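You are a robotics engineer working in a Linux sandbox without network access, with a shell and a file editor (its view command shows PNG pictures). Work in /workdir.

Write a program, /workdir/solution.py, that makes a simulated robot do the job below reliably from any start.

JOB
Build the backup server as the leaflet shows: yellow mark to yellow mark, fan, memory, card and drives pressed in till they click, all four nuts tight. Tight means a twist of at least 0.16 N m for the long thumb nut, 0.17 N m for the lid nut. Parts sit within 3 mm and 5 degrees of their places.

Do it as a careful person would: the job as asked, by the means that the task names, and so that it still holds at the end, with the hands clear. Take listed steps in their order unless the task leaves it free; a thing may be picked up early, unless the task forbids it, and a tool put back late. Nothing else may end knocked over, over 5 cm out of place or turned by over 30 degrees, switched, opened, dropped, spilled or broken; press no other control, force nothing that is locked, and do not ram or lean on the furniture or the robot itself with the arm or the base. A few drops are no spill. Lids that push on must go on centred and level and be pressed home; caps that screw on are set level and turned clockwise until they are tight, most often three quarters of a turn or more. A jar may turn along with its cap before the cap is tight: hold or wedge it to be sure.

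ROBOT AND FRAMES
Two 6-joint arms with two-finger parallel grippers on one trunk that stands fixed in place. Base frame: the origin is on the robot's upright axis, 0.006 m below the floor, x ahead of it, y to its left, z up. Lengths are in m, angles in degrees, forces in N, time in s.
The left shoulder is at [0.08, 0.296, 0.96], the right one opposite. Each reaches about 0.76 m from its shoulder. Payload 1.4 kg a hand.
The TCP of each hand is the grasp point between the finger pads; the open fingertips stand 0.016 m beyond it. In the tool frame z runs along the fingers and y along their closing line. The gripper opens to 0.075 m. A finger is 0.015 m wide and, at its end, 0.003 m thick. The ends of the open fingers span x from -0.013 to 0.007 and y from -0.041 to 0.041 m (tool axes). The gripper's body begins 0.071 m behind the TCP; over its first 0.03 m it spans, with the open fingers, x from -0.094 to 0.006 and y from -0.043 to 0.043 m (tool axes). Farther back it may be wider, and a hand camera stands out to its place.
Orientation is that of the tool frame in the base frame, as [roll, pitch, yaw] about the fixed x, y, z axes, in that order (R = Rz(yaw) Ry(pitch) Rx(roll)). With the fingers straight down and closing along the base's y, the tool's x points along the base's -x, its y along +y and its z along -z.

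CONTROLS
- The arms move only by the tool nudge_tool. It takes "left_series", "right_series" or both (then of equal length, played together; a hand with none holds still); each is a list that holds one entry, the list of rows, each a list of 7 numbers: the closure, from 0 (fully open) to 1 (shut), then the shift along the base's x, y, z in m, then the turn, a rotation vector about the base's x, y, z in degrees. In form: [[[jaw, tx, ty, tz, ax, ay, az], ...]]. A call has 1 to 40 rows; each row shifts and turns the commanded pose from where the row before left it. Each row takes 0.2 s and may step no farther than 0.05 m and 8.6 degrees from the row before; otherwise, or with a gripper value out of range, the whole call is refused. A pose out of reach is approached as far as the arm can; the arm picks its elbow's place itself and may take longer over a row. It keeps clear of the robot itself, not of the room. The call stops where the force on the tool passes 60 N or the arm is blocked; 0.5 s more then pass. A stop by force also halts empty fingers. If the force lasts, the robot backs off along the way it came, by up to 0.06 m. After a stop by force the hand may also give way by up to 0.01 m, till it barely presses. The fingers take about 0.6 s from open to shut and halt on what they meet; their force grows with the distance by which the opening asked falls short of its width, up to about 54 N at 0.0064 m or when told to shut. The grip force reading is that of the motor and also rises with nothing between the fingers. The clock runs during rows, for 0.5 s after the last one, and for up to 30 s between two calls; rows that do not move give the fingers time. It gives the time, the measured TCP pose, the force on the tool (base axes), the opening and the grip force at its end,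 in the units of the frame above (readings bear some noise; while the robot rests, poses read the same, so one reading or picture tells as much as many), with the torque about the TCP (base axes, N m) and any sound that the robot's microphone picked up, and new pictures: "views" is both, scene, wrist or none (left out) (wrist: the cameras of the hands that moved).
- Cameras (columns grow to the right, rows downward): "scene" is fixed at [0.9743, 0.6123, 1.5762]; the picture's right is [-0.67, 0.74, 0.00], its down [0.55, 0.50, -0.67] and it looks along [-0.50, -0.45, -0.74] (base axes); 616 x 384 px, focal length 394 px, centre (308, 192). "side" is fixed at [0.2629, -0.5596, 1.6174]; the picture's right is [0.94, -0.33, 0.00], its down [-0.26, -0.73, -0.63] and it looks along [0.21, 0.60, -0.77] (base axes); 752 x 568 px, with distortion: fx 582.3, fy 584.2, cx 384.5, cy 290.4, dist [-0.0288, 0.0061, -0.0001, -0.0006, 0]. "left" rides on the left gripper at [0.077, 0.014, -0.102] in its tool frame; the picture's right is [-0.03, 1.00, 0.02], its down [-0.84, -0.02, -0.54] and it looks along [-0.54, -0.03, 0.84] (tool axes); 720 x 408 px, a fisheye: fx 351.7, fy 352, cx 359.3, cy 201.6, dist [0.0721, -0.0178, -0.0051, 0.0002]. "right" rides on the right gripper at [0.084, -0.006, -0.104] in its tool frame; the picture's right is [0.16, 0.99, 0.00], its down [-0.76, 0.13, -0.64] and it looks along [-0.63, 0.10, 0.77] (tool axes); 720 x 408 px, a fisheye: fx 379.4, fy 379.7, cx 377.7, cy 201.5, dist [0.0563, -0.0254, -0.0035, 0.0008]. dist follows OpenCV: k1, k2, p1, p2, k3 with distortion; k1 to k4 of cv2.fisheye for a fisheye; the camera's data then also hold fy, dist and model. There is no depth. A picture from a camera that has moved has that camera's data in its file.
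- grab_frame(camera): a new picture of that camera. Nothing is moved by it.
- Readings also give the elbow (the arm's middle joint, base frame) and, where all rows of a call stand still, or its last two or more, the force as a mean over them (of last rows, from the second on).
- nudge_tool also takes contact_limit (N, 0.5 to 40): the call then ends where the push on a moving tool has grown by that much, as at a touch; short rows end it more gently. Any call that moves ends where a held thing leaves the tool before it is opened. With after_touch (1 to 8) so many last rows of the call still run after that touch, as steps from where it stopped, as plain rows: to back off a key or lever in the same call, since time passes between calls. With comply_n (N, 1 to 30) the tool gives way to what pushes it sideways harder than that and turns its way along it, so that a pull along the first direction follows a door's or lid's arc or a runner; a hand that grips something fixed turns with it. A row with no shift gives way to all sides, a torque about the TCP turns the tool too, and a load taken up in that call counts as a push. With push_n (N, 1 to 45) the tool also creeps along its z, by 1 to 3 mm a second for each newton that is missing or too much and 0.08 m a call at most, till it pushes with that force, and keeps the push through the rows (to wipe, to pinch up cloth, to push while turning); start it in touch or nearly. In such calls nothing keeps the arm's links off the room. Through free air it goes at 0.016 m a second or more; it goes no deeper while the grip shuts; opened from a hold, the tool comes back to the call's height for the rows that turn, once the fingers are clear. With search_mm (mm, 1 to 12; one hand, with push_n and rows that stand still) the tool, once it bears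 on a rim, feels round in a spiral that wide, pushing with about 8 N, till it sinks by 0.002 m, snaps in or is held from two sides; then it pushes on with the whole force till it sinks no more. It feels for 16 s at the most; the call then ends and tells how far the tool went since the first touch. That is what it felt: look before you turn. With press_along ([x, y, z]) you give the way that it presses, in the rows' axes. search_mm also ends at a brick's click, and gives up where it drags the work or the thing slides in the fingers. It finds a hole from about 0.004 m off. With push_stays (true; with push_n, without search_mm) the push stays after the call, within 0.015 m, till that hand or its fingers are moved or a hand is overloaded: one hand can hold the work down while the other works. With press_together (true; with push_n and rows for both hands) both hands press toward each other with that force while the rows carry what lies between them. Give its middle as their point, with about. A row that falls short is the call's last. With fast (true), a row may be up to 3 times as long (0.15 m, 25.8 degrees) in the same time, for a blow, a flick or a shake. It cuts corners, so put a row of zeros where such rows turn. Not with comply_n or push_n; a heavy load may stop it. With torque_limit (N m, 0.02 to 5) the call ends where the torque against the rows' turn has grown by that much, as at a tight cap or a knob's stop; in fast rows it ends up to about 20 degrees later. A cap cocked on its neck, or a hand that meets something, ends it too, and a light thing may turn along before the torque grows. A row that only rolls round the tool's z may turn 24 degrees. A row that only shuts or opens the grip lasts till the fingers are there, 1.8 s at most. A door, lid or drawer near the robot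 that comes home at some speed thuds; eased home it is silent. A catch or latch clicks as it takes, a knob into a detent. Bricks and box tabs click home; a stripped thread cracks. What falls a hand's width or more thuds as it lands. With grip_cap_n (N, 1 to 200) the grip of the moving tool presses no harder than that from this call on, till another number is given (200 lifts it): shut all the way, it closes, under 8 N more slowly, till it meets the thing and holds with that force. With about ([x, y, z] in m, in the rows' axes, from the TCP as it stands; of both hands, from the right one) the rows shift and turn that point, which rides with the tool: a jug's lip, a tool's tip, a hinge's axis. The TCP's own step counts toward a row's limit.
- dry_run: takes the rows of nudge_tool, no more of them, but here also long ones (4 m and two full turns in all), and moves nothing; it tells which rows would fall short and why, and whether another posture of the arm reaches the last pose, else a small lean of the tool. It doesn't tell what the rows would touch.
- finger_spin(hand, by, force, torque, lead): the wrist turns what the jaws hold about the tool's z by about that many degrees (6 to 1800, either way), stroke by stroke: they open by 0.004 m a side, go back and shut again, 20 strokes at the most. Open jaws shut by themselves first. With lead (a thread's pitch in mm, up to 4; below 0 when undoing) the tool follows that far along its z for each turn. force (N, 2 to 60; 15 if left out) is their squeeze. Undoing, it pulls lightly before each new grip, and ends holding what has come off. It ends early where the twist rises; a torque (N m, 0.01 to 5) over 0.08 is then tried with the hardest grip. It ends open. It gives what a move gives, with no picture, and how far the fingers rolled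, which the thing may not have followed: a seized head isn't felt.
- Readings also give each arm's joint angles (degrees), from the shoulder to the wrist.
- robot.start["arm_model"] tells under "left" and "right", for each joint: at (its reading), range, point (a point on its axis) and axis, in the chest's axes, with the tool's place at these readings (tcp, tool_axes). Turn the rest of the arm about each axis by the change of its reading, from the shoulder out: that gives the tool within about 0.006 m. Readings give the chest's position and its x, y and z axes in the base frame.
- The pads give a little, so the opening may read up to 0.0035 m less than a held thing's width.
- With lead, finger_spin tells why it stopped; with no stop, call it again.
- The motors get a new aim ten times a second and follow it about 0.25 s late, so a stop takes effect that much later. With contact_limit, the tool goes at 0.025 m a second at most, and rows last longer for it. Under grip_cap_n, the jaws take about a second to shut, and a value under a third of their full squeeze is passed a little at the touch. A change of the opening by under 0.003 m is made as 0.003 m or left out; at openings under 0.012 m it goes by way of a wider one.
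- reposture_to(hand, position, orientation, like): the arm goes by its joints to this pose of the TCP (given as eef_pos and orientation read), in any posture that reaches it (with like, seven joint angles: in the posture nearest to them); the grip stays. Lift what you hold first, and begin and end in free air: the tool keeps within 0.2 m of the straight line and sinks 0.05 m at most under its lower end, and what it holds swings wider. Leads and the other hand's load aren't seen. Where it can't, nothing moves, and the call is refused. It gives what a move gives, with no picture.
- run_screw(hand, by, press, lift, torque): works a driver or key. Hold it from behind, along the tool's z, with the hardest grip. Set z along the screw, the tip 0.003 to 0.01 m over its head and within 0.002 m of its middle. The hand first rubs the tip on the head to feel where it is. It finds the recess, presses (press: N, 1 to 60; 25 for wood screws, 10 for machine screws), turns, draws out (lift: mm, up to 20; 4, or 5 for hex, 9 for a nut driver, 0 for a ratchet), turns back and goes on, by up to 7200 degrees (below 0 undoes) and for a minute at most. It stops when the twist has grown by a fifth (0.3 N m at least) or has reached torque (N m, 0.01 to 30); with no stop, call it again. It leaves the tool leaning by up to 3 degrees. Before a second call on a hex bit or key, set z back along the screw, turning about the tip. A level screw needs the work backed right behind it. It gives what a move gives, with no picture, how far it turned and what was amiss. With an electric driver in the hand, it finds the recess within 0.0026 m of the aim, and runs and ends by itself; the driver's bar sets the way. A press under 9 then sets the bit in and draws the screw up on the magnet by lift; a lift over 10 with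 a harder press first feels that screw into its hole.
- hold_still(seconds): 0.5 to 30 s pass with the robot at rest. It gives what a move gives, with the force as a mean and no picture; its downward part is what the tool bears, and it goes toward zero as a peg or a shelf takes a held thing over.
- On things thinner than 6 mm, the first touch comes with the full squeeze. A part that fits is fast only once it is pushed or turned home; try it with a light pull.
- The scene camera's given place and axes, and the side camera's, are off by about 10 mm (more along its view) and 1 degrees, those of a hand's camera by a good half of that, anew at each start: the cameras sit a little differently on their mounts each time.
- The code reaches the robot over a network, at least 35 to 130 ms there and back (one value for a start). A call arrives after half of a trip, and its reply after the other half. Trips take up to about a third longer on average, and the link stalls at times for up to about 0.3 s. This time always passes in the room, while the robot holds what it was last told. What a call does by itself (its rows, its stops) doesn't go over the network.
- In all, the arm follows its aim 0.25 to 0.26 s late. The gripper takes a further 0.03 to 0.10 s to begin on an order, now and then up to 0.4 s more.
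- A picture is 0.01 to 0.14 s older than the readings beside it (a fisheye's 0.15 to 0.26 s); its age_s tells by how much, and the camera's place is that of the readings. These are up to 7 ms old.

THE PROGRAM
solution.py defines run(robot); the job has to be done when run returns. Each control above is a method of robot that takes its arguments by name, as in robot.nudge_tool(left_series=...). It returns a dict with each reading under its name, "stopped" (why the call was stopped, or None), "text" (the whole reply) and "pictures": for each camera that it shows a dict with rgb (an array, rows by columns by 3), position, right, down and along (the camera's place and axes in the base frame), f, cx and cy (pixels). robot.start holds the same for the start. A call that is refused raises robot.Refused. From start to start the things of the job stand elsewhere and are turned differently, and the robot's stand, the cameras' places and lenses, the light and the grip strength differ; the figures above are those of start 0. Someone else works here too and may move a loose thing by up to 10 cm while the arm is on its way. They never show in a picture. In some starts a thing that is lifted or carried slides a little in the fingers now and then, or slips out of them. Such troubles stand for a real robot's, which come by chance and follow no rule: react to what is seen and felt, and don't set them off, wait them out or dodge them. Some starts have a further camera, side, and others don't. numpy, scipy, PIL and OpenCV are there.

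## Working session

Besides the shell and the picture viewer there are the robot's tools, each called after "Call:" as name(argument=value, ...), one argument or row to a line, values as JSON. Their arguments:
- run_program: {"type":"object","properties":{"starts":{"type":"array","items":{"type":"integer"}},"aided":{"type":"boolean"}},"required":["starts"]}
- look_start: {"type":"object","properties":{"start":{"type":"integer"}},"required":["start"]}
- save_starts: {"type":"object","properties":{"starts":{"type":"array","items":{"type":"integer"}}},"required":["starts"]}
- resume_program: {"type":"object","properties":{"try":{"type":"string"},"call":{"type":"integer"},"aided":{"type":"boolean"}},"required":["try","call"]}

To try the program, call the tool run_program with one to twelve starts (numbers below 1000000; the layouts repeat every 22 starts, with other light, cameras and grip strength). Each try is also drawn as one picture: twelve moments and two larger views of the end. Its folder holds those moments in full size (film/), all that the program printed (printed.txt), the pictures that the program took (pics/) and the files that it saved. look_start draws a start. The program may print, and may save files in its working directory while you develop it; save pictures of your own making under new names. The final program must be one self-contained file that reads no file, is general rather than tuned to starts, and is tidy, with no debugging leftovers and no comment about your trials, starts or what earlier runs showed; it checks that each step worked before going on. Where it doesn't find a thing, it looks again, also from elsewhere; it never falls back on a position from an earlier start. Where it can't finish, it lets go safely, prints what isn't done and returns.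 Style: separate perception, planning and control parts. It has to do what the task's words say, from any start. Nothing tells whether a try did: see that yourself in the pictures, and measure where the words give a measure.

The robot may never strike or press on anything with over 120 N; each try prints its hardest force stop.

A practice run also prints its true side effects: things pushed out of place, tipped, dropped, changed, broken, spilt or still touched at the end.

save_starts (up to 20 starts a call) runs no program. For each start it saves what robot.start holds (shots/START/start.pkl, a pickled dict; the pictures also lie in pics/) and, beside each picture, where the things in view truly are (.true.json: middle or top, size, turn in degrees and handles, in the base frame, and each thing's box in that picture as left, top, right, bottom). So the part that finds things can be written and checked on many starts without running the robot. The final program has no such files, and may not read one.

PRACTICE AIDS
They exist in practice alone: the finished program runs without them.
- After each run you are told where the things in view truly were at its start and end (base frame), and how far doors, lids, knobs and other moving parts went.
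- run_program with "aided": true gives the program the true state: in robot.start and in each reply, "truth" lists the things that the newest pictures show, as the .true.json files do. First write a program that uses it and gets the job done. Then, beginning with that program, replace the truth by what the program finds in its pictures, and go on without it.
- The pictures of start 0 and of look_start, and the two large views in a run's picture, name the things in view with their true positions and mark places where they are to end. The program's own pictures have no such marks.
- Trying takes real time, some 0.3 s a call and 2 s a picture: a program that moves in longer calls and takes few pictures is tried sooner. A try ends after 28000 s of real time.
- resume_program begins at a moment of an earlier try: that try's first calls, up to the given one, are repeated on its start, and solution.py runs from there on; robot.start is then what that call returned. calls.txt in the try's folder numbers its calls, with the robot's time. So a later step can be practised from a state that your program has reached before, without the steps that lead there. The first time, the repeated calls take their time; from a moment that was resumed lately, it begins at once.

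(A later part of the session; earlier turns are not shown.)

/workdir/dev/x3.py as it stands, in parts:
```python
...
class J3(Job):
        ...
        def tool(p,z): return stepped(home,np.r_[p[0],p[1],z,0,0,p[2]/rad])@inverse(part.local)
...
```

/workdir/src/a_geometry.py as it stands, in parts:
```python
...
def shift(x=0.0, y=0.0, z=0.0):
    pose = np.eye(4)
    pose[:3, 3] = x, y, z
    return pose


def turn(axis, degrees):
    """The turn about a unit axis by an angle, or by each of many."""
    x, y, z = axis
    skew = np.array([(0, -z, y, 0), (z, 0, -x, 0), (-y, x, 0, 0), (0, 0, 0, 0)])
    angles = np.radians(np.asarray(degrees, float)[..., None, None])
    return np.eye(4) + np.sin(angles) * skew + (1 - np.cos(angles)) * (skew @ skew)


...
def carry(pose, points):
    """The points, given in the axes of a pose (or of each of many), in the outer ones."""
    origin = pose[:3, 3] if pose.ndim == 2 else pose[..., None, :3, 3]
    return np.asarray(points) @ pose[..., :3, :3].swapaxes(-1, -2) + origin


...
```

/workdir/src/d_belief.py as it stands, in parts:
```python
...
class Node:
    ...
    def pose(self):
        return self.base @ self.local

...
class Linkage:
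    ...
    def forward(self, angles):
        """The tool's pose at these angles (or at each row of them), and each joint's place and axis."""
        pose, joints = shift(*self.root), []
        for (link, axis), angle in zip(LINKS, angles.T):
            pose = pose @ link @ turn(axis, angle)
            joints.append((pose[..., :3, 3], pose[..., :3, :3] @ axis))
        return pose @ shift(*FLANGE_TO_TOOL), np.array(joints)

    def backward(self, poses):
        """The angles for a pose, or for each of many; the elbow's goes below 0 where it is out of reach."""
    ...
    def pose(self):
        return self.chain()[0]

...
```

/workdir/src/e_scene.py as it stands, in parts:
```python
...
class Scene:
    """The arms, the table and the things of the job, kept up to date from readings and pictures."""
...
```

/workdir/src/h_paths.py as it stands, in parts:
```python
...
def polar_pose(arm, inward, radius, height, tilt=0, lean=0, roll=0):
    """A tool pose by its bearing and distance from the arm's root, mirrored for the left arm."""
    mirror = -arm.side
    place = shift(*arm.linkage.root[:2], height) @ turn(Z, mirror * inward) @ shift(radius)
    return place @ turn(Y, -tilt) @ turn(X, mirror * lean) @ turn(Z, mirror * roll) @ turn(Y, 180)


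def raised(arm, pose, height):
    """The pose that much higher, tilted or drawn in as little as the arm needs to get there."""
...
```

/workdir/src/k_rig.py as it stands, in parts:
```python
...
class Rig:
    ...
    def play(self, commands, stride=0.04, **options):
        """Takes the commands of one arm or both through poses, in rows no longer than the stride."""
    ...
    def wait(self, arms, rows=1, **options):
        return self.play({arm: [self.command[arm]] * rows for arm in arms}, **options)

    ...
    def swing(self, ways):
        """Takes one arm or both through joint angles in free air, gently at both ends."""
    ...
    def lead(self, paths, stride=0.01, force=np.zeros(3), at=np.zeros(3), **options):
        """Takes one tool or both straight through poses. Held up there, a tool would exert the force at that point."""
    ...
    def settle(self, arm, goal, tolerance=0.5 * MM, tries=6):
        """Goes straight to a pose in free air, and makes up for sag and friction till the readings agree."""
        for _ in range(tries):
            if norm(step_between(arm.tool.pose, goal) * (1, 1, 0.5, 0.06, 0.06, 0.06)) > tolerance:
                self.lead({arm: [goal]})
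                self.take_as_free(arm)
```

```bash
cd /workdir/dev && cat e2.py harness.py aid.py x1.py x3.py x4.py t4.py
```

```text
import sys,glob,os,time; sys.path.insert(0,'/workdir/dev')
os.environ.setdefault('OPENBLAS_NUM_THREADS','1')
from lg import *
cv2.setNumThreads(1)
for _f in sorted(glob.glob('/workdir/src/*.py')): exec(compile(open(_f).read(),_f,'exec'))
np.set_printoptions(precision=2,suppress=True,linewidth=200)
exec(open('/workdir/dev/aid.py').read())
exec(compile(open('/workdir/dev/harness.py').read(),'harness.py','exec'))
SURV=sorted((int(d.split('start')[1])%22,d.split('/')[-1]) for d in glob.glob('/workdir/runs/00[67]_start*'))
# dev harness: logging robot, aided acquisition, checkpoints
import pickle,time,traceback,copyreg,sys,types
_mod=types.ModuleType('sol'); _mod.__dict__.update({k:v for k,v in globals().items() if isinstance(v,type)}); sys.modules['sol']=_mod
for _k,_v in list(globals().items()):
    if isinstance(_v,type) and _v.__module__ in(__name__,'builtins','sol') and _k==_v.__name__: _v.__module__='sol'
def _kind(n): return [v for v in globals().values() if isinstance(v,Kind) and v.name==n][0]
_kind.__module__='sol'; _mod._kind=_kind
Kind.__reduce__=lambda s:(_kind,(s.name,))
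class D: truth=[]; n=0; t=0; quiet=False
def say(*a):
    with open('say.txt','a') as f: print(*a,file=f)
class LogRobot:
    def __init__(s,robot):
        s.robot=robot; s.start=robot.start; s.Refused=robot.Refused; s.f=open('log.pk','wb'); s.note('start',{},robot.start)
    def note(s,name,kw,r):
        pickle.dump((name,kw,r),s.f); s.f.flush(); D.t=r.get('t',D.t); D.last=r
        if r.get('truth'): D.truth=r['truth']+[t for t in D.truth if sum(o['name']==t['name'] for o in r['truth'])<sum(k.name==t['name'] for k in PART_KINDS+(FRAME,))+(t['name'].endswith('board')) and not any(o['name']==t['name'] and norm(np.array(o['centre'])-t['centre'])<.012 for o in r['truth'])]
    def __getattr__(s,name):
        def f(**kw):
            r=getattr(s.robot,name)(**kw); D.n+=1; s.note(name,kw,r)
            ex=[l for l in r['text'].split('\n') if not l.startswith(('t:','left_','right_','left joints allow','right joints allow','chest','stops so far','stopped'))]
            if (ex or r.get('stopped')) and name!='grab_frame': say('   #%d'%D.n,name,r.get('stopped'),'|',' / '.join(ex)[:400])
            return r
        return f
def true_rel(scene,th):
    """true middle of a thing in the frame's axes (nominal mm), yaw, tilt"""
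    f=[t for t in D.truth if t['name']=='server frame'][0]; s0=f['size'][0]/.26
    t=min((t for t in D.truth if t['name']==th.kind.name),key=lambda t:norm(th.middle-t['centre']))
    p=carry(inverse(true_poses(f,FRAME,s0)[0]),t['centre'])/s0
    return np.r_[(p-turn(Z,t['yaw']-f['yaw'])[:3,:3]@th.kind.model.middle)*1000,wrapped(t['yaw']-f['yaw']),t['tilt']]
def checkpoint(obj,name):
    pickle.dump((obj,D.truth),open('ck_%s_%d.pkl'%(name,D.n),'wb')); say('== checkpoint',name,'call',D.n,'t',D.t,'cpu %.0f'%time.process_time())
Rig.__getstate__=lambda s:{k:v for k,v in s.__dict__.items() if k!='robot'}
def read_log(run):
    with open('/workdir/runs/%s/log.pk'%run,'rb') as f:
        while True:
            try: yield pickle.load(f)
            except Exception: return
class FakeRobot:
    """kinematics only"""
    class Refused(Exception): pass
    def __init__(s,scene):
        s.p={a.name:a.reading.copy() for a in scene.arms}; s.w={a.name:a.opening for a in scene.arms}; s.t=0; s.start=s.reply()
    def reply(s):
        from scipy.spatial.transform import Rotation as Ro
        r=dict(t=s.t,stopped=None,text='t:',pictures={})
        for h,p in s.p.items(): r.update({h+'_eef_pos':p[:3,3].tolist(),h+'_orientation':Ro.from_matrix(p[:3,:3]).as_euler('xyz',degrees=True),h+'_grip_width':s.w[h],h+'_ft_force':[0,0,0],h+'_mean force':[0,0,0],h+'_wrist_torque':[0,0,0],h+'_gripper_force':0})
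        return r
    def nudge_tool(s,**kw):
        k=3 if kw.get('fast') else 1
        for h in s.p:
            for row in kw.get(h+'_series',[[]])[0]:
                row=np.array(row); assert norm(row[1:4])<=.05*k and norm(row[4:])<=8.6*k and 0<=row[0]<=1,row
                s.p[h]=stepped(s.p[h],np.r_[row[1:4],np.radians(row[4:])]); s.w[h]=max(.075*(1-row[0]),getattr(D,'width',.01)*(row[0]==1)); s.t+=.2
        s.t+=.6; return s.reply()
    def finger_spin(s,**kw): return s.reply()
def restore(path):
    j,D.truth=pickle.load(open(glob.glob('/workdir/runs/'+path)[0],'rb')); return j
def sb(a,b):
    s=step_between(a,b); return np.r_[s[:3]*1000,np.degrees(s[3:])]
def overlay(sight,things=None,k=2,g=0.6,roi=None,hands=False):
    v=sight.view; sc=sight.scene
    im=cv2.resize((255*(v.rgb/255.)**g).astype(np.uint8),None,fx=k,fy=k,interpolation=cv2.INTER_CUBIC); allp=[]
    B=sight.as_seen(sc.bodies()+[a.body() for a in sc.arms])
    for b in sight.as_seen([t.body() for t in (things or sc.things) if t.found]+[sight.arm.body()]*hands):
        m=b.model; eye=inverse(b.pose)[:3,3]/b.scale; fa=np.einsum('nfk,nk->nf',m.normals,eye-m.points)>0
        sel=(fa[:,0]!=fa[:,1]); P=carry(b.pose,m.points[sel]*b.scale)
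        P=P[cast(B,unit(P))[0]>norm(P)-.001]; p=v.project(P); p=p[v.inside(p)]; allp.append(p)
        for u,w in ((p+.5)*k-.5).round().astype(int): im[w:w+1+(k>2),u:u+1+(k>2)]=(255,0,255)
    if roi is not None and len(allp[0]):
        c=((allp[0].min(0)+allp[0].max(0))/2*k).astype(int); h=np.array(roi)//2; c=np.clip(c,h,np.array(im.shape[1::-1])-h)
        im=im[c[1]-h[1]:c[1]+h[1],c[0]-h[0]:c[0]+h[0]].copy()
    return im
def true_poses(t,kind,scale):
    """candidate poses from a truth record"""
    R=[turn(Z,t['yaw'])]
    if t['tilt']>45: R=[turn(Z,a)@turn(Y,b) for a in range(0,360,30) for b in ((90,) if kind.round else (90,-90))]
    return [shift(*t['centre'])@r@shift(*-kind.model.middle*scale) for r in R]
def truth_of(scene,truth):
    out={}
    for th in scene.things:
        c=[t for t in truth if t['name']in(th.kind.name,'server '+th.kind.name) and not any(t is o for o in out.values())]
        if c: out[th]=c[0]
    return out
def all_truth(L):
    out=[]
    for e in L:
        for t in e[1].get('truth',[]):
            if not any(o['name']==t['name'] and norm(np.array(o['centre'])-t['centre'])<.012 for o in out): out.append(t)
    return out
from e2 import *
SURVEY=[((-5,.30,.94,-12,0,0),(42,.33,.94,-5,0,-20)),((0,.42,.95,8,-15,80),(30,.46,.95,15,10,-90)),((0,.44,.95,10,10,-80),(20,.44,.95,10,-10,70))]
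SURVEY+=[p[::-1] for p in SURVEY[::-1]]
Scene.overhang=lambda s,poses:0.285-carry(poses,FRAME.model.corners*s.scale)[...,0].min(-1)
def aided_init(sc,L):
    TT=all_truth([(0,r) for r in L]); T=truth_of(sc,TT); s0=T[sc.frame]['size'][0]/.26; z0=T[sc.frame]['centre'][2]-.055*s0
    for th in(sc.frame,sc.board):
        p=true_poses(T[th],th.kind,s0)[0]; p[2,3]=.74; th.put(sc.table,p,doubt((3,3,0),(0,0,.7)))
    for rnd in(0,1):
      for r in L:
        for a in sc.arms: a.read(r)
        for a in sc.arms:
            s=Sight(sc,a,r['pictures'][a.name])
            if rnd==0: s.fit_fingers()
            for th in sc.things[:2 if rnd==0 else None]:
                if th not in T: continue
                if not th.found:
                    best=None
                    if not s.view.inside(s.view.project(carry(inverse(a.camera.pose),T[th]['centre']))): continue
                    tl=.3 if T[th]['tilt']<1 else 6
                    for p in true_poses(T[th],th.kind,sc.scale):
                        p[2,3]+=sc.table.pose[2,3]-z0; th.put(sc.table,p,doubt((4,4,.6),(tl,tl,10))); f=s.fit(th)
                        if best is None or f.score>best[0].score: best=f,p
                    f,p=best; th.put(sc.table,p,doubt((4,4,.6),(tl,tl,10)))
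                    if f.score<.6 or f.share<.7: th.parent=None; continue
                else: f=s.fit(th)
                if f.share>.35 and f.count>25 and f.score>.55: s.believe(th,f,model_error(th.kind))
    t=[t for t in TT if t['name']=='lid board'][0]; a,b=np.array(t['size'][:2])*500
    lb=shift(*t['centre'][:2])@turn(Z,t['yaw'])
    B=sc.board.local; far=carry(inverse(B)@sc.frame.local,FRAME.model.corners*sc.scale)[:,1].max()*1000
    sc.fixtures=[Body(Model([box(a,b,(0,8.5),WOOD)],500),lb,1.),Body(Model([box((-480,-100),(max(far+50,200),500),(0,270),WHITE)],500),B.copy(),1.)]
    say('scale %.3f/%.3f z %.1f'%(sc.scale,s0,(sc.table.pose[2,3]-z0)*1000),'miss',[t.kind.name for t in sc.things if not t.found])
class Job:
    def __init__(s,robot):
        s.scene=Scene(robot.start); s.rig=Rig(robot,s.scene); s.done=[]
    def survey(s):
        sc=s.scene; L=[s.rig.robot.start]
        for pp in SURVEY:
            s.rig.swing({a:[a.linkage.angles,a.linkage.backward(polar_pose(a,*p))] for a,p in zip(sc.arms,pp)})
            L.append(s.rig.play({a:np.zeros((1,6)) for a in sc.arms},views='wrist'))
        aided_init(sc,L)
    def look(s,arm,things,leeway=None,tag=''):
        r=s.rig.wait(arm,views='wrist'); si=Sight(s.scene,arm,r['pictures'][arm.name]); o=[]
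        pickle.dump(s.scene,open('sc_%d.pkl'%D.n,'wb'))
        for th in things:
            f=si.fit(th)
            if f.score<.5 and leeway is not None:
                f=si.fit(th,leeway)
                if f.score>.55: th.loosen(leeway); o.append('(moved)')
            o.append('%s %.2f/%.1f/%d %s'%(th.kind.name.split()[-1],f.score,f.share,f.count,sb(si.relative(th,1)[0],f.pose).round(1)))
            if f.score>.5: si.believe(th,f,model_error(th.kind))
        say('  #%d look'%D.n,arm.name[0],tag,*o)
        cv2.imwrite('o_%d.jpg'%D.n,overlay(si,things,k=2)[...,::-1])
        return si
    def park(s,arm):
        g=polar_pose(arm,-35,.25,.99)
        if norm(step_between(arm.tool.pose,g)[:3])>.03: s.rig.travel(arm,g)
    def drag(s):
        sc=s.scene; rig=s.rig; fr=sc.frame; way=frame_way(sc); say('way',*[np.r_[p[:2,3],heading(p[:,0])] for p in way])
        G=post_grasps(sc,way); say('posts',*[np.r_[p[:3,3],slant(p)] for p in G.values()])
        for a in sc.arms: s.park(a)
        for a,g in G.items():
            rig.travel(a,shift(z=.03)@fr.pose@g@shift(z=-APPROACH),.04); s.look(a,[fr])
        for a,g in G.items(): rig.settle(a,fr.pose@g,MM,4)
        for a in G: rig.shut(a,25); say('post width',a.opening)
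        P=[p for a,b in zip(way,way[1:]) for p in between(a,b,int(norm(step_between(a,b)*(1,1,1,0,0,.15))/.008)+1)]
        rig.play({a:rig.steps_along(a,[p@inverse(way[0])@a.tool.pose for p in P]) for a in G})
        say('dragged',*[np.r_[sb(way[-1]@g,a.tool.pose)[:3],a.force] for a,g in G.items()])
        fr.put(sc.table,shift(z=fr.pose[2,3]-way[-1][2,3])@way[-1],doubt((8,8,0),(0,0,3)))
        for a in G: rig.open(a,.04)
        for a in G: rig.line(a,raised(a,a.tool.pose,.07)); s.look(a,[fr])
        for a in sc.arms: s.park(a); s.look(a,[fr,sc.board])
    def plan(s,part,seat):
        sc=s.scene; best=(np.inf,)
        for arm in sc.arms:
            g=grasps_for(arm,part); c,p=pick_costs(sc,arm,part); ok=np.flatnonzero(np.isfinite(c))
            if not len(ok): continue
            e=seat_costs(sc,arm,part,seat,g.poses[ok],g.widths[ok]).min(0); j=(c[ok]+e).argmin(); k=ok[j]
            if c[k]+e[j]<best[0]: best=c[k]+e[j],arm,p[k],g.widths[k],g.poses[k]
        if len(best)==1: raise Setback('no plan')
        say('plan',part.kind.name,'cost %.1f'%best[0],best[1].name,'slant',slant(best[2]).round(),slant(best[4]).round())
        return best[1:4]
    def pick(s,arm,part,grasp,width,force=40):
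        rig=s.rig; sc=s.scene; s.park(sc.other(arm))
        rig.travel(arm,part.pose@grasp@shift(z=-APPROACH),FULL_OPENING)
        s.look(arm,[part],doubt((30,30,0),(0,0,10)),'hover')
        rig.open(arm,width+PICK_SPREAD)
        rig.settle(arm,part.pose@grasp@shift(z=-.025),MM,3); s.look(arm,[part],None,'near')
        rig.settle(arm,part.pose@grasp@shift(z=-.004),MM,2); s.look(arm,[part],None,'at')
        rig.settle(arm,part.pose@grasp); say('  miss',sb(part.pose@grasp,arm.tool.pose))
        rig.shut(arm,force); say('  width %.1f/%.1f'%(arm.opening*1e3,width*1e3),D.last[arm.name+'_gripper_force'])
        loc=inverse(arm.tool.pose)@part.pose
        if part.kind.round: n=unit(Y-loc[1,2]*loc[:3,2])
        else: k=abs(loc[1,:3]).argmax(); n=loc[:3,k]*np.sign(loc[1,k])
        mid=carry(loc,part.kind.model.middle*part.scale); pad=np.array([0,0,.008]); pad=pad-n*((pad-mid)@n)
        loc=shift(y=-pad[1])@turned_about(loc,pad,unit(np.cross(n,Y)),angle_between(n,Y))
        part.put(arm.tool,arm.tool.pose@loc,doubt((1.2,.5,1.2),(1,2,1))); arm.load=part; s.width=width
        rig.line(arm,raised(arm,arm.tool.pose,.035),.006)
        s.look(arm,[part],None,'lifted'); say('  width %.1f'%(arm.opening*1e3))
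    def over(s,arm,part,seat):
        rig=s.rig; sc=s.scene
        c=seat_costs(sc,arm,part,seat,inverse(part.local)[None],np.array([s.width]))[:,0]; tw=part.kind.twins[c.argmin()]; say('  seat cost',c.min())
        s.goal=lambda h:shift(z=h*MM)@sc.seat_pose(seat)@tw@inverse(part.local)
        s.rep=lambda tag:say('  >>',tag,'#%d'%D.n,'est',sb(sc.seat_pose(seat)@tw,part.pose).round(1),'true',(true_rel(sc,part)-np.r_[seat.place,0,0]).round(1),'F',arm.force,'w %.1f'%(arm.opening*1e3))
        d=seat.depth*sc.scale
        rig.travel(arm,s.goal(d+22)); part.loosen(doubt((.5,0,.5),(0,1,0))); s.look(arm,[sc.frame,part],doubt((15,15,0),(0,0,5)),'over')
        for h in(12,6):
            rig.settle(arm,s.goal(d+h),MM,3); s.look(arm,[sc.frame,part],None,'over')
        rig.settle(arm,s.goal(d+3.5),.4*MM,8); s.look(arm,[sc.frame,part],None,'ready'); s.rep('ready')
    def down(s,arm): return (arm.reading[:3,:3]@arm.tool.pose[:3,:3].T@-Z).tolist()
    def release(s,arm,part):
        rig=s.rig; sc=s.scene
        rig.open(arm,s.width+RELEASE_SPREAD); part.ride_on(sc.frame,doubt(1.5,2)); arm.load=None
        rig.line(arm,raised(arm,arm.tool.pose,.04),.006); rig.open(arm,.06); sc.frame.loosen(doubt((1,1,0),(0,0,.5)))
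        s.look(arm,[sc.frame,part],None,'released'); s.rep('released'); s.goal=s.rep=None
    def insert(s,arm,part,seat):
        rig=s.rig; sc=s.scene
        f={PROCESSOR:4,SINK:8,LID:10,THUMB_NUT:6,LID_NUT:6}.get(part.kind,40); t=D.t
        if part.kind is PROCESSOR: rig.wait(arm,6,push_n=f,press_along=[0,0,-1])
        else: rig.wait(arm,5,push_n=f,search_mm=4,press_along=[0,0,-1])
        say('  took %.1f'%(D.t-t)); s.rep('blind')
        part.loosen(doubt((1,.2,1.5),(1,3,1))); sc.frame.loosen(doubt((1,1,0),(0,0,.5)))
        s.look(arm,[sc.frame,part],None,'pushed'); s.rep('pushed')
        if part.kind.round:
            for k in range(3):
                t=D.t; r=rig.call('finger_spin',hand=arm.name,by=720,force=15,torque=0.22,lead=1.0); rig.closure[arm]=1-arm.opening/FULL_OPENING
                say('  took %.1f'%(D.t-t)); rig.wait(arm,views='wrist'); s.rep('spun')
            part.put(arm.tool,sc.seat_pose(seat),doubt((.5,.5,3),1))
        s.release(arm,part)
    def build(s,ks):
        for k in ks:
            part,seat=s.scene.parts[k],SEATS[k]
            if not part.found: continue
            try: arm,g,w=s.plan(part,seat)
            except Setback as e: say('SKIP',part.kind.name,e); continue
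            s.pick(arm,part,g,w); s.over(arm,part,seat); s.insert(arm,part,seat); checkpoint(s,'p%d'%k)
def guarded(fn):
    def run(robot):
        try: fn(LogRobot(robot))
        except Exception: say(traceback.format_exc()); print(traceback.format_exc()[-300:])
    return run
@guarded
def run(robot):
    j=Job(robot); j.survey(); checkpoint(j,'survey'); j.drag(); checkpoint(j,'drag'); j.build(range(13))
from x1 import *
import x1
class J3(Job):
    def look(s,arms,things,leeway=None,tag=''):
        arms=arms if isinstance(arms,list) else [arms]
        r=s.rig.wait(arms,views='wrist'); pickle.dump(s.scene,open('sc_%d.pkl'%D.n,'wb'))
        for arm in arms:
            if not r['pictures']: return
            si=Sight(s.scene,arm,r['pictures'][arm.name]); o=[]
            for th in things:
                f=si.fit(th)
                if f.score<.5 and leeway is not None:
                    f=si.fit(th,leeway)
                    if f.score>.55: th.loosen(leeway); o.append('(moved)')
                o.append('%s %.2f/%.1f/%d %s'%(th.kind.name.split()[-1],f.score,f.share,f.count,sb(si.relative(th,1)[0],f.pose).round(1)))
                if f.score>.45: si.believe(th,f,model_error(th.kind))
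            say('  #%d look'%D.n,arm.name[0],tag,*o)
            cv2.imwrite('o_%d%s.jpg'%(D.n,arm.name[0]),overlay(si,things,k=2)[...,::-1])
    def drag(s):
        sc=s.scene; rig=s.rig; fr=sc.frame; way=frame_way(sc); say('way',*[np.r_[p[:2,3],heading(p[:,0])] for p in way])
        G=post_grasps(sc,way)
        for a in sc.arms: s.park(a)
        for a,g in G.items():
            rig.travel(a,shift(z=.03)@fr.pose@g@shift(z=-APPROACH),.04); s.look(a,[fr])
        for a,g in G.items(): rig.settle(a,fr.pose@g,MM,4)
        for a in G: rig.shut(a,25)
        P=[p for a,b in zip(way,way[1:]) for p in between(a,b,int(norm(step_between(a,b)*(1,1,1,0,0,.15))/.008)+1)]
        rig.lead({a:[p@inverse(way[0])@a.tool.pose for p in P] for a in G})
        fr.put(sc.table,shift(z=fr.pose[2,3]-way[-1][2,3])@way[-1],doubt((10,10,0),(0,0,3)))
        rig.lead({a:[a.tool.pose] for a in G})
        for a in G: rig.open(a,.04)
        for a in G: rig.lead({a:[raised(a,a.tool.pose,.07)]}); s.look(a,[fr])
        for a in sc.arms: s.park(a); s.look(a,[fr,sc.board])
    def pick(s,arm,part,grasp,width,force=40):
        rig=s.rig; sc=s.scene; s.park(sc.other(arm))
        rig.travel(arm,part.pose@grasp@shift(z=-APPROACH),FULL_OPENING)
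        s.look(arm,[part],doubt((30,30,0),(0,0,10)),'hover')
        rig.open(arm,width+PICK_SPREAD)
        rig.settle(arm,part.pose@grasp@shift(z=-.03),MM,3); s.look(arm,[part],None,'near')
        rig.settle(arm,part.pose@grasp@shift(z=-.004),MM,2); s.look(arm,[part],None,'at')
        rig.settle(arm,part.pose@grasp); say('  miss',sb(part.pose@grasp,arm.tool.pose))
        rig.shut(arm,200); say('  width %.1f/%.1f'%(arm.opening*1e3,width*1e3),D.last[arm.name+'_gripper_force'])
        loc=inverse(arm.tool.pose)@part.pose
        if part.kind.round: n=unit(Y-loc[1,2]*loc[:3,2])
        else: k=abs(loc[1,:3]).argmax(); n=loc[:3,k]*np.sign(loc[1,k])
        mid=carry(loc,part.kind.model.middle*part.scale); pad=np.array([0,0,.008]); pad=pad-n*((pad-mid)@n)
        loc=shift(y=-pad[1])@turned_about(loc,pad,unit(np.cross(n,Y)),angle_between(n,Y))
        part.put(arm.tool,arm.tool.pose@loc,doubt((1.5,.5,1.5),(2,2,1))); arm.load=part; s.width=width
        rig.lead({arm:[raised(arm,arm.tool.pose,.035)]},.006)
        s.look(arm,[part],None,'lifted'); say('  width %.1f'%(arm.opening*1e3))
        if arm.opening<.003: arm.load=None; part.parent=None; raise Setback('empty')
    def over(s,arm,part,seat):
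        rig=s.rig; sc=s.scene; ob=sc.other(arm)
        c=seat_costs(sc,arm,part,seat,inverse(part.local)[None],np.array([s.width]))[:,0]; s.tw=tw=part.kind.twins[c.argmin()]
        s.ctx=arm,part,seat; d=seat.depth*sc.scale
        rig.travel(arm,s.goal(d+18)); part.loosen(doubt((.5,0,.5),(0,1,0)))
        k=part.kind.model.skin; k=thinned(k[k[:,2]<MM],part.kind.model.radius/2); k=k+unit(k*(1,1,0))*MM-Z*MM
        for n,v in zip(range(5),vantages(sc,ob,carry(shift(z=(d+5)*MM)@s.home(),k*sc.scale),(25,37,50),(.17,.21,.26,.32))):
            try: rig.travel(ob,v,FULL_OPENING); break
            except Setback as e: say('  vantage',e)
        e=carry(inverse(sc.seat_pose(seat)),ob.camera.pose[:3,3]); say('  vantage az %.0f el %.0f d %.2f'%(heading(e),90-angle_between(e,Z),norm(e)))
        s.look([ob,arm],[sc.frame,part],doubt((15,15,0),(0,0,5)),'over')
        rig.settle(arm,s.goal(d+8),MM,3); s.look([ob,arm],[sc.frame,part],None,'ready'); s.rep('ready')
    def home(s): return s.scene.seat_pose(s.ctx[2])@s.tw
    def goal(s,h): return shift(z=h*MM)@s.home()@inverse(s.ctx[1].local)
    def rep(s,tag):
        arm,part,seat=s.ctx; F=inverse(s.scene.frame.pose)
        say('  >>',tag,'#%d'%D.n,'est',sb(F@s.home(),F@part.pose).round(1),'true',(true_rel(s.scene,part)-np.r_[seat.place,0,0]).round(1),'F',arm.force,'w %.1f'%(arm.opening*1e3))
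    def rub(s,need,err=(0,0,0),tilt=0,legs=24,over=4):
        arm,part,seat=s.ctx; rig=s.rig; sc=s.scene; rad=norm(part.kind.model.corners[:,:2]).max()
        home=stepped(s.home(),np.r_[err[0]*MM,err[1]*MM,0,0,0,err[2]*MM/rad])@turn(Y if part.kind is MEMORY else X,tilt)
        W=np.array([1,1,rad*(not part.kind.round)+1e-9])
        def tool(p,z): return stepped(home,np.r_[p[0],p[1],z,0,0,p[2]/rad])@inverse(part.local)
        def where(): o=step_between(home,part.pose); return o[[0,1,5]]*W,o[2]
        top=(seat.depth*sc.scale+6)*MM+rad*np.radians(abs(tilt))
        rig.settle(arm,tool(np.zeros(3),top+3*MM),.7*MM,3)
        p,z=where(); lag=1.5*MM; k=0; log=[]; sinking=True; target=np.zeros(3); touched=False
        for n in range(60):
            if sinking:
                if not touched and z>top-3*MM: rig.aim.pop(arm,None)
                target=p if touched else 0*p; push=0*p
            else:
                touched=True; k+=1
                if k>legs: break
                a=np.radians(153*k); target=min(.8+.12*k,2.5)*MM*np.array([np.cos(a),np.sin(a),.6*np.sin(1.9*k)*(not part.kind.round)])
                way=unit(target-p); push=lag*way*(1,1,.5)
            rig.lead({arm:[tool(target+push,z-over*MM)]},.004)
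            z0=z; p,z=where()
            if not sinking: lag=np.clip(lag+.6*(target-p)@way,0,8*MM)
            sinking=z0-z>1.2*MM; log.append(np.r_[p,z,lag]*1000)
            if z<need*MM: break
        say('  rub',np.array(err),'tilt',tilt,'legs',k,'z %.1f/%.1f'%(z*1e3,need),'at',(p*1e3+err).round(1),'lag %.1f'%(lag*1e3),'#%d'%D.n)
        with open('rub.txt','a') as f: print('#%d'%D.n,part.kind.name,err,tilt,'\n',np.array(log).round(1).T,file=f)
        rig.lead({arm:[tool(p,z-4*MM)]},.004)
        return z<need*MM
    def lift(s):
        arm,part,seat=s.ctx; rig=s.rig; sc=s.scene; d=seat.depth*sc.scale
        rig.lead({arm:[shift(z=s.goal(d+12)[2,3]-arm.tool.pose[2,3])@arm.tool.pose]},.004)
        part.loosen(doubt((.3,.1,.3),(1,1,.2))); sc.frame.loosen(doubt((.3,.3,0),(0,0,.1)))
        s.look(sc.arms,[sc.frame,part],doubt(3,5),'again')
    def unload(s,arm):
        rig=s.rig; z=arm.tool.pose.copy()
        for k in range(14):
            say('     unload',sb(z,arm.tool.pose).round(1),arm.force)
            if arm.force[2]<3.5: break
            rig.play({arm:[[0,0,min(.03,(arm.force[2]-2)*.0012),0,0,0]]})
        rig.aim.pop(arm,None)
    def screw(s,arm,part,seat):
        rig=s.rig; sc=s.scene; s.park(sc.other(arm)); base=inverse(part.local)
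        for k in range(12):
            c=sc.seat_pose(seat)[:3,3]; P=[turned_about(arm.tool.pose,c,Z,-a) for a in range(0,240,8)]
            ok=np.isfinite(strain(arm,np.array(P),.5)); n=len(ok) if ok.all() else ok.argmin(); out=[]; z0=arm.tool.pose[2,3]; tight=False
            for j in range(1,n,5):
                Q=[shift(z=-2*MM)@p for p in P[j:min(j+5,n)]]; r=rig.lead({arm:Q},.03)
                m=sb(arm.tool.pose,Q[-1]); out.append((m[5],r[arm.name+'_wrist_torque'][2],norm(m[:2])))
            say('  stroke',k,'deg',8*(n-1),'z %.1f'%((arm.tool.pose[2,3]-c[2])*1e3),'lag',np.array(out).T[0].round(1) if out else '','T',np.array(out).T[1] if out else '','xy',np.array(out).T[2].round(1) if out else '')
            rig.wait([arm],views='wrist'); t=true_rel(sc,part)-np.r_[seat.place,0,0]; say('     true',t.round(1),'tool yaw %.0f'%heading(arm.tool.pose[:,0]))
            rig.lead({arm:[shift(z=arm.tool.pose[2,3]-z0)@P[n-1]]}); rig.open(arm,s.width+.012)
            z=sc.seat_pose(seat)@shift(z=t[2]*MM)@base; h=z[2,3]-P[0][2,3]
            P=[shift(z=h)@turned_about(P[n-1],c,Z,a) for a in range(0,240,8)]; ok=np.isfinite(strain(arm,np.array(P),.4)); n=len(ok) if ok[1:].all() else ok[1:].argmin()
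            rig.lead({arm:P[:n]},.03); rig.settle(arm,P[n-1],.7*MM,3); rig.shut(arm,[8,8,8,8,8,8,8,12,18,27,40,200][k])
    def insert(s,arm,part,seat):
        rig=s.rig; sc=s.scene; K=part.kind; d=seat.depth*sc.scale
        if K is PROCESSOR: s.rub(-5,legs=0,over=3)
        else:
            need={SINK:d-5,THUMB_NUT:d-3,FAN:d-1.8,MEMORY:d-2.5,CARD:d-2.5,DRIVE:d-9,LID:3,LID_NUT:d-2.5}[K]
            T=[((0,0,0),0),((1,1,.5),0),((-1.2,.5,-.7),0),((.3,-1.5,0),0)]
            if K in(MEMORY,CARD,DRIVE): T+=[((1,-1,.8),2.5),((-1,-1,-.8),-2.5)]
            for e,tl in T:
                c=rig.clicks; s.rub(need,e,tl)
                if rig.clicks>c: break
                if e==(0,0,0): s.look(sc.arms,[],None,'rubbed'); s.rep('rubbed')
                s.lift()
            else:
                for k in range(2):
                    if s.rub(need) or k: break
                    s.lift()
            s.rub2(); s.look(sc.arms,[sc.frame,part],None,'in'); s.rep('in'); checkpoint(s,'in%d'%SEATS.index(seat))
            if K in(FAN,MEMORY,CARD,DRIVE):
                c=rig.clicks
                for f in(8,15,25,35,45):
                    rig.wait([arm],8,push_n=f,press_along=[0,0,-1],push_stays=True,views='wrist'); s.rep('push %d'%f)
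                    if rig.clicks>c: break
                s.unload(arm)
            if K.round: s.screw(arm,part,seat)
        s.release(arm,part)
    def rub2(s):
        arm,part,seat=s.ctx
        for k in range(14):
            z=arm.tool.pose[2,3]; s.rig.lead({arm:[shift(z=z-.005-s.goal(0)[2,3])@s.goal(0)]},.004)
            if z-arm.tool.pose[2,3]<.0005: break
    def release(s,arm,part):
        rig=s.rig; sc=s.scene; rig.lead({arm:[arm.tool.pose]})
        rig.open(arm,s.width+RELEASE_SPREAD); part.put(sc.frame,s.home(),doubt((1,1,2),2)); arm.load=None
        rig.lead({arm:[raised(arm,arm.tool.pose,.04)]},.006); rig.open(arm,.06); sc.frame.loosen(doubt((1,1,0),(0,0,.5)))
        s.look(sc.arms,[sc.frame,part],None,'released'); s.rep('released')
    def build(s,ks):
        for k in ks:
            part,seat=s.scene.parts[k],SEATS[k]
            if not part.found: continue
            try:
                arm,g,w=s.plan(part,seat); s.pick(arm,part,g,w)
            except Setback as e: say('SKIP',part.kind.name,e); continue
            s.over(arm,part,seat); checkpoint(s,'ov%d'%k); s.insert(arm,part,seat); checkpoint(s,'p%d'%k)
@guarded
def run(robot):
    j=J3(robot); j.survey(); checkpoint(j,'survey'); j.drag(); checkpoint(j,'drag'); j.build([0,1,2,4,5,7,8,10,11])
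from x1 import *
@guarded
def run(robot):
    sc=Scene(robot.start); rig=Rig(robot,sc); R=sc.arms[1]; rig.closure[R]=1.
    z=[t for t in D.truth if t['name']=='server frame'][0]['foot_top_z'][0]
    for az,r,roll in((45,.38,0),(47,.44,90)):
        P=polar_pose(R,az,r,z+.016,0,0,roll); rig.swing({R:[R.linkage.angles,R.linkage.backward(raised(R,P,.18))]}); rig.settle(R,shift(z=.05)@P,MM,3); rig.settle(R,shift(z=.035)@P,MM,1)
        tip=lambda:carry(R.tool.pose,[0,0,.016])
        for k in range(20):
            h=R.tool.pose[2,3]; P[2,3]=h; rig.lead({R:[P]},.004,-3*Z,tip()); say('down',sb(P,R.tool.pose))
            if h-R.tool.pose[2,3]<.0007: break
        P=R.tool.pose
        def push(F,dq=None):
            rig.lead({R:[P]},.008,np.array(F,float),tip())
            if dq is not None: rig.play({R:[R.linkage.forward(R.linkage.backward(rig.command[R])+dq)[0]]},.008)
            rig.wait([R],4); say(F,dq,sb(P,R.tool.pose).round(1),turn(Z,-az)[:3,:3]@D.last['right_mean force'],'e',(R.linkage.backward(rig.command[R])-R.linkage.angles-rig.sag[R]).round(1))
        for f in(3,6,12,20): push((0,0,-f))
        for j in(3,4):
            for s in(5,-5): push((0,0,-20),s*np.eye(6)[j])
        for F in((3,3),(-3,-3),(-3,3),(3,-3)): push(F+(-20,))
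        for f in(30,40,48,20,3,0): push((0,0,-f))
        rig.lead({R:[raised(R,P,.18)]})
from x3 import *
import x3
x3.say=lambda *a:None if a[0].startswith('  ') and 'vant' not in a[0] else print(*a); x3.checkpoint=lambda *a:print('t',D.t,'calls',D.n,'cpu',time.process_time()) if a[1][0]=='p' else 0
j=restore(sys.argv[1]+'/ck_survey*'); os.chdir('/tmp'); j.__class__=J3; j.rig=Rig(LogRobot(FakeRobot(j.scene)),j.scene)
x3.true_rel=lambda *a:np.r_[j.ctx[2].place,0,0]
j.drag(); j.build([0,1,2,4,5,7,8,10,11])
```

View /workdir/start0/pics/000_side.png

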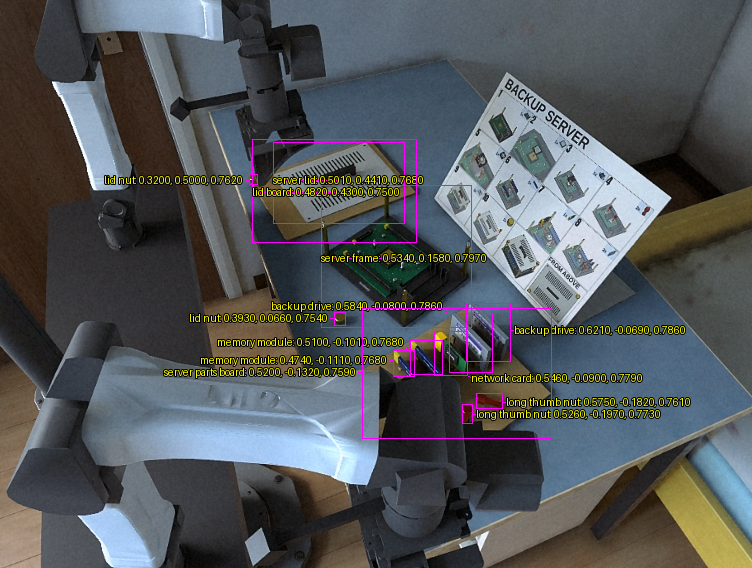

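```bash
cd /workdir/dev && cat > x4.py <<'EOF'
from x1 import *
@guarded
def run(robot):
    sc=Scene(robot.start); rig=Rig(robot,sc); L,R=sc.arms; rig.closure[R]=1.
    z=[t for t in D.truth if t['name']=='server frame'][0]['foot_top_z'][0]
    rig.swing({L:[L.linkage.angles,L.linkage.backward(polar_pose(L,-35,.25,.99))]})
    for az,r,roll in((45,.38,0),(47,.44,90)):
        P=polar_pose(R,az,r,z+.016,0,0,roll); rig.swing({R:[R.linkage.angles,R.linkage.backward(raised(R,P,.18))]}); rig.settle(R,shift(z=.05)@P,MM,3); rig.settle(R,shift(z=.035)@P,MM,1)
        tip=lambda:carry(R.tool.pose,[0,0,.016]); still=0
        for k in range(30):
            h=R.tool.pose[2,3]; P[2,3]=h; rig.lead({R:[P]},.004,-4*Z,tip()); say('down',sb(P,R.tool.pose),'%.1f'%((tip()[2]-z)*1e3),R.force)
            still=still+1 if h-R.tool.pose[2,3]<.0007 else 0
            if still>1: break
        P=R.tool.pose
        def push(F,dq=None):
            try:
                rig.lead({R:[P]},.008,np.array(F,float),tip())
                if dq is not None: rig.play({R:[R.linkage.forward(R.linkage.backward(rig.command[R])+dq)[0]]},.008)
            except Setback as e: say('setback',e); rig.sag[R]=sag
            rig.wait([R],4); say(F,dq,sb(P,R.tool.pose).round(1),turn(Z,-az)[:3,:3]@D.last['right_mean force'],turn(Z,-az)[:3,:3]@D.last['right_wrist_torque'],'e',(R.linkage.backward(rig.command[R])-R.linkage.angles-rig.sag[R]).round(1))
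        sag=rig.sag[R]
        for f in(3,6,12,20): push((0,0,-f))
        for j in(3,4):
            for s in(5,-5): push((0,0,-20),s*np.eye(6)[j])
        for F in((3,3),(-3,-3),(-3,3),(3,-3)): push(F+(-20,))
        for f in(30,40,48,20,3,0): push((0,0,-f))
        rig.lead({R:[raised(R,P,.18)]})
EOF
cat ../solution.py; ls ../runs | tail -8; cat ../runs/013*/say.txt | head -20
```

```text
import sys; sys.path.insert(0,'/workdir/dev')
from x4 import run
009_start33
009_start37
010_start15
011_start30
011_start33
011_start37
012_start30
013_start15
   #1 nudge_tool None | right hand out of reach, approached as far as the arm can: row 21 (row 21: the arm would meet the other arm; short by 0.012 m and 1.0 degrees)
   #2 nudge_tool None | right hand out of reach, approached as far as the arm can: row 1 (row 1: the arm would meet the other arm; short by 0.01 m and 0.0 degrees)
   #3 nudge_tool None | right hand out of reach, approached as far as the arm can: row 1 (row 1: the arm would meet the other arm; short by 0.01 m and 0.0 degrees)
   #4 nudge_tool None | right hand out of reach, approached as far as the arm can: row 1 (row 1: the arm would meet the other arm; short by 0.01 m and 0.0 degrees)
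   #5 nudge_tool None | right hand out of reach, approached as far as the arm can: row 1 (row 1: the arm would meet the other arm; short by 0.01 m and 0.0 degrees)
   #6 nudge_tool None | right hand out of reach, approached as far as the arm can: row 1 (row 1: the arm would meet the other arm; short by 0.005 m and 0.0 degrees)
down [ 30.1  -59.4    0.     0.13  -0.15  -5.3 ]
(0, 0, -3) None [ 1.5  1.2 -3.9 -0.1  0.3 -0.1] [-3.66 -0.27 -0.06] e [ 0.  -0.   0.7 -0.1  0.  -0.1]
(0, 0, -6) None [ 1.6  0.8 -7.9 -0.2  0.5 -0. ] [-0.69 -0.31  1.77] e [0.1 0.6 0.4 0.2 0.1 0.1]
(0, 0, -12) None [  1.3   0.2 -23.2  -1.6   2.6  -0.1] [-0.3  -0.81  0.94] e [ 0.2 -0.4  1.4 -0.5  0.   0.1]
(0, 0, -20) None [ -1.2   0.2 -43.8  -2.9   4.5   0.1] [-4.05  0.35 -0.81] e [-0.  -0.6  0.8 -0.5 -0.1  0. ]
(0, 0, -20) [0. 0. 0. 5. 0. 0.] [-13.3  -8.3 -38.6  -5.1   7.6   0. ] [ 0.13 -0.25  0.1 ] e [-0.1 -0.8  1.   0.  -0.  -0. ]
(0, 0, -20) [-0. -0. -0. -5. -0. -0.] [ 20.5  17.  -48.7   0.9  -0.7   0.1] [-1.17 -0.43 -0.74] e [-0.2 -1.   0.9 -0.7  0.  -0.1]
(0, 0, -20) [0. 0. 0. 0. 5. 0.] [  3.6 -12.1 -44.6  -7.2   2.9   0.2] [ 1.53 -0.25  0.64] e [-0.  -0.6  1.1 -0.4  0.6 -0.1]
(0, 0, -20) [-0. -0. -0. -0. -5. -0.] [ -8.4  18.5 -45.    2.6   7.6  -0.4] [ 0.98 -0.34 -0.24] e [-0.1 -1.2  1.2 -0.6 -0.2 -0. ]
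(3, 3, -20) None [ 11.8   6.9 -46.9  -1.9   1.4   0.4] [-1.23 -0.13 -1.58] e [-0.1 -1.2  0.6 -0.6  0.4 -0.2]
(-3, -3, -20) None [-11.   -8.4 -44.8  -5.3   7.2   0.2] [-1.92  0.24 -0.49] e [-0.2 -0.7  1.3 -0.3 -0.1  0.1]
   #31 nudge_tool None | right hand out of reach, approached as far as the arm can: row 3 (row 3: the arm would meet the other arm; short by 0.006 m and 2.0 degrees)
(-3, 3, -20) None [-10.    2.8 -46.3  -2.4   7.1  -0.3] [-0.98 -1.01 -0.99] e [ 0.  -0.   0.   0.   0.1  0. ]
(3, -3, -20) None [ 14.9  -8.2 -41.8  -4.8   0.1   0.5] [ 3.7 -0.4  0.5] e [-0.5 -0.2  0.4  0.1  0.6 -0.3]
```

Call:
run_program(
  starts=[15],
  aided=true,
)

```text
start 15: the program ran to its end; ended at 154 s after 105 calls; force stops 0; side effects: none; picture: runs/014_start15/film.png
truly, at the start (base frame, m): server frame middle [0.533, 0.004, 0.797], turned -84.0 degrees; processor middle [0.4, -0.238, 0.762], turned -153.0 degrees; heat sink middle [0.353, -0.378, 0.763], turned 172.0 degrees; server lid middle [0.494, 0.282, 0.768], turned -169.0 degrees; long thumb nut middle [0.462, -0.373, 0.772], turned -149.0 degrees; long thumb nut middle [0.542, -0.378, 0.772], turned -95.0 degrees; processor fan middle [0.52, -0.452, 0.756], turned -134.0 degrees; memory module middle [0.466, -0.28, 0.768], turned -86.0 degrees; memory module middle [0.504, -0.277, 0.768], turned -86.0 degrees; network card middle [0.542, -0.273, 0.779], turned -176.0 degrees; backup drive middle [0.583, -0.271, 0.786], turned 4.0 degrees; backup drive middle [0.639, -0.244, 0.786], turned 4.0 degrees; lid nut middle [0.342, 0.081, 0.753], turned 162.0 degrees; lid nut middle [0.318, 0.31, 0.762], turned -98.0 degrees; lid board middle [0.464, 0.271, 0.749], turned -82.0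 degrees; server parts board middle [0.507, -0.31, 0.758], turned -86.0 degrees
truly, at the end (base frame, m): server frame middle [0.533, 0.004, 0.797], turned -84.0 degrees; processor middle [0.4, -0.238, 0.762], turned -153.0 degrees; heat sink middle [0.353, -0.378, 0.763], turned 172.0 degrees; server lid middle [0.494, 0.282, 0.768], turned -169.0 degrees; long thumb nut middle [0.462, -0.373, 0.772], turned -149.0 degrees; long thumb nut middle [0.542, -0.378, 0.772], turned -95.0 degrees; processor fan middle [0.52, -0.452, 0.756], turned -134.0 degrees; memory module middle [0.466, -0.28, 0.768], turned -86.0 degrees; memory module middle [0.504, -0.277, 0.768], turned -86.0 degrees; network card middle [0.542, -0.273, 0.779], turned -176.0 degrees; backup drive middle [0.583, -0.271, 0.786], turned 4.0 degrees; backup drive middle [0.639, -0.244, 0.786], turned 4.0 degrees; lid nut middle [0.285, 0.005, 0.753], turned 154.0 degrees; lid nut middle [0.318, 0.31, 0.762], turned -98.0 degrees; lid board middle [0.464, 0.271, 0.749], turned -82.0 degrees; door lever middle [0.025, 0.712, 1.025], turned to -0.0 degrees (shut 0.0, open 40.0)
truly, parts that move: door lever turns from 0 (shut) to 40 (open) degrees: -0 at the start, -0 to -0 on the way, -0 at the end
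```

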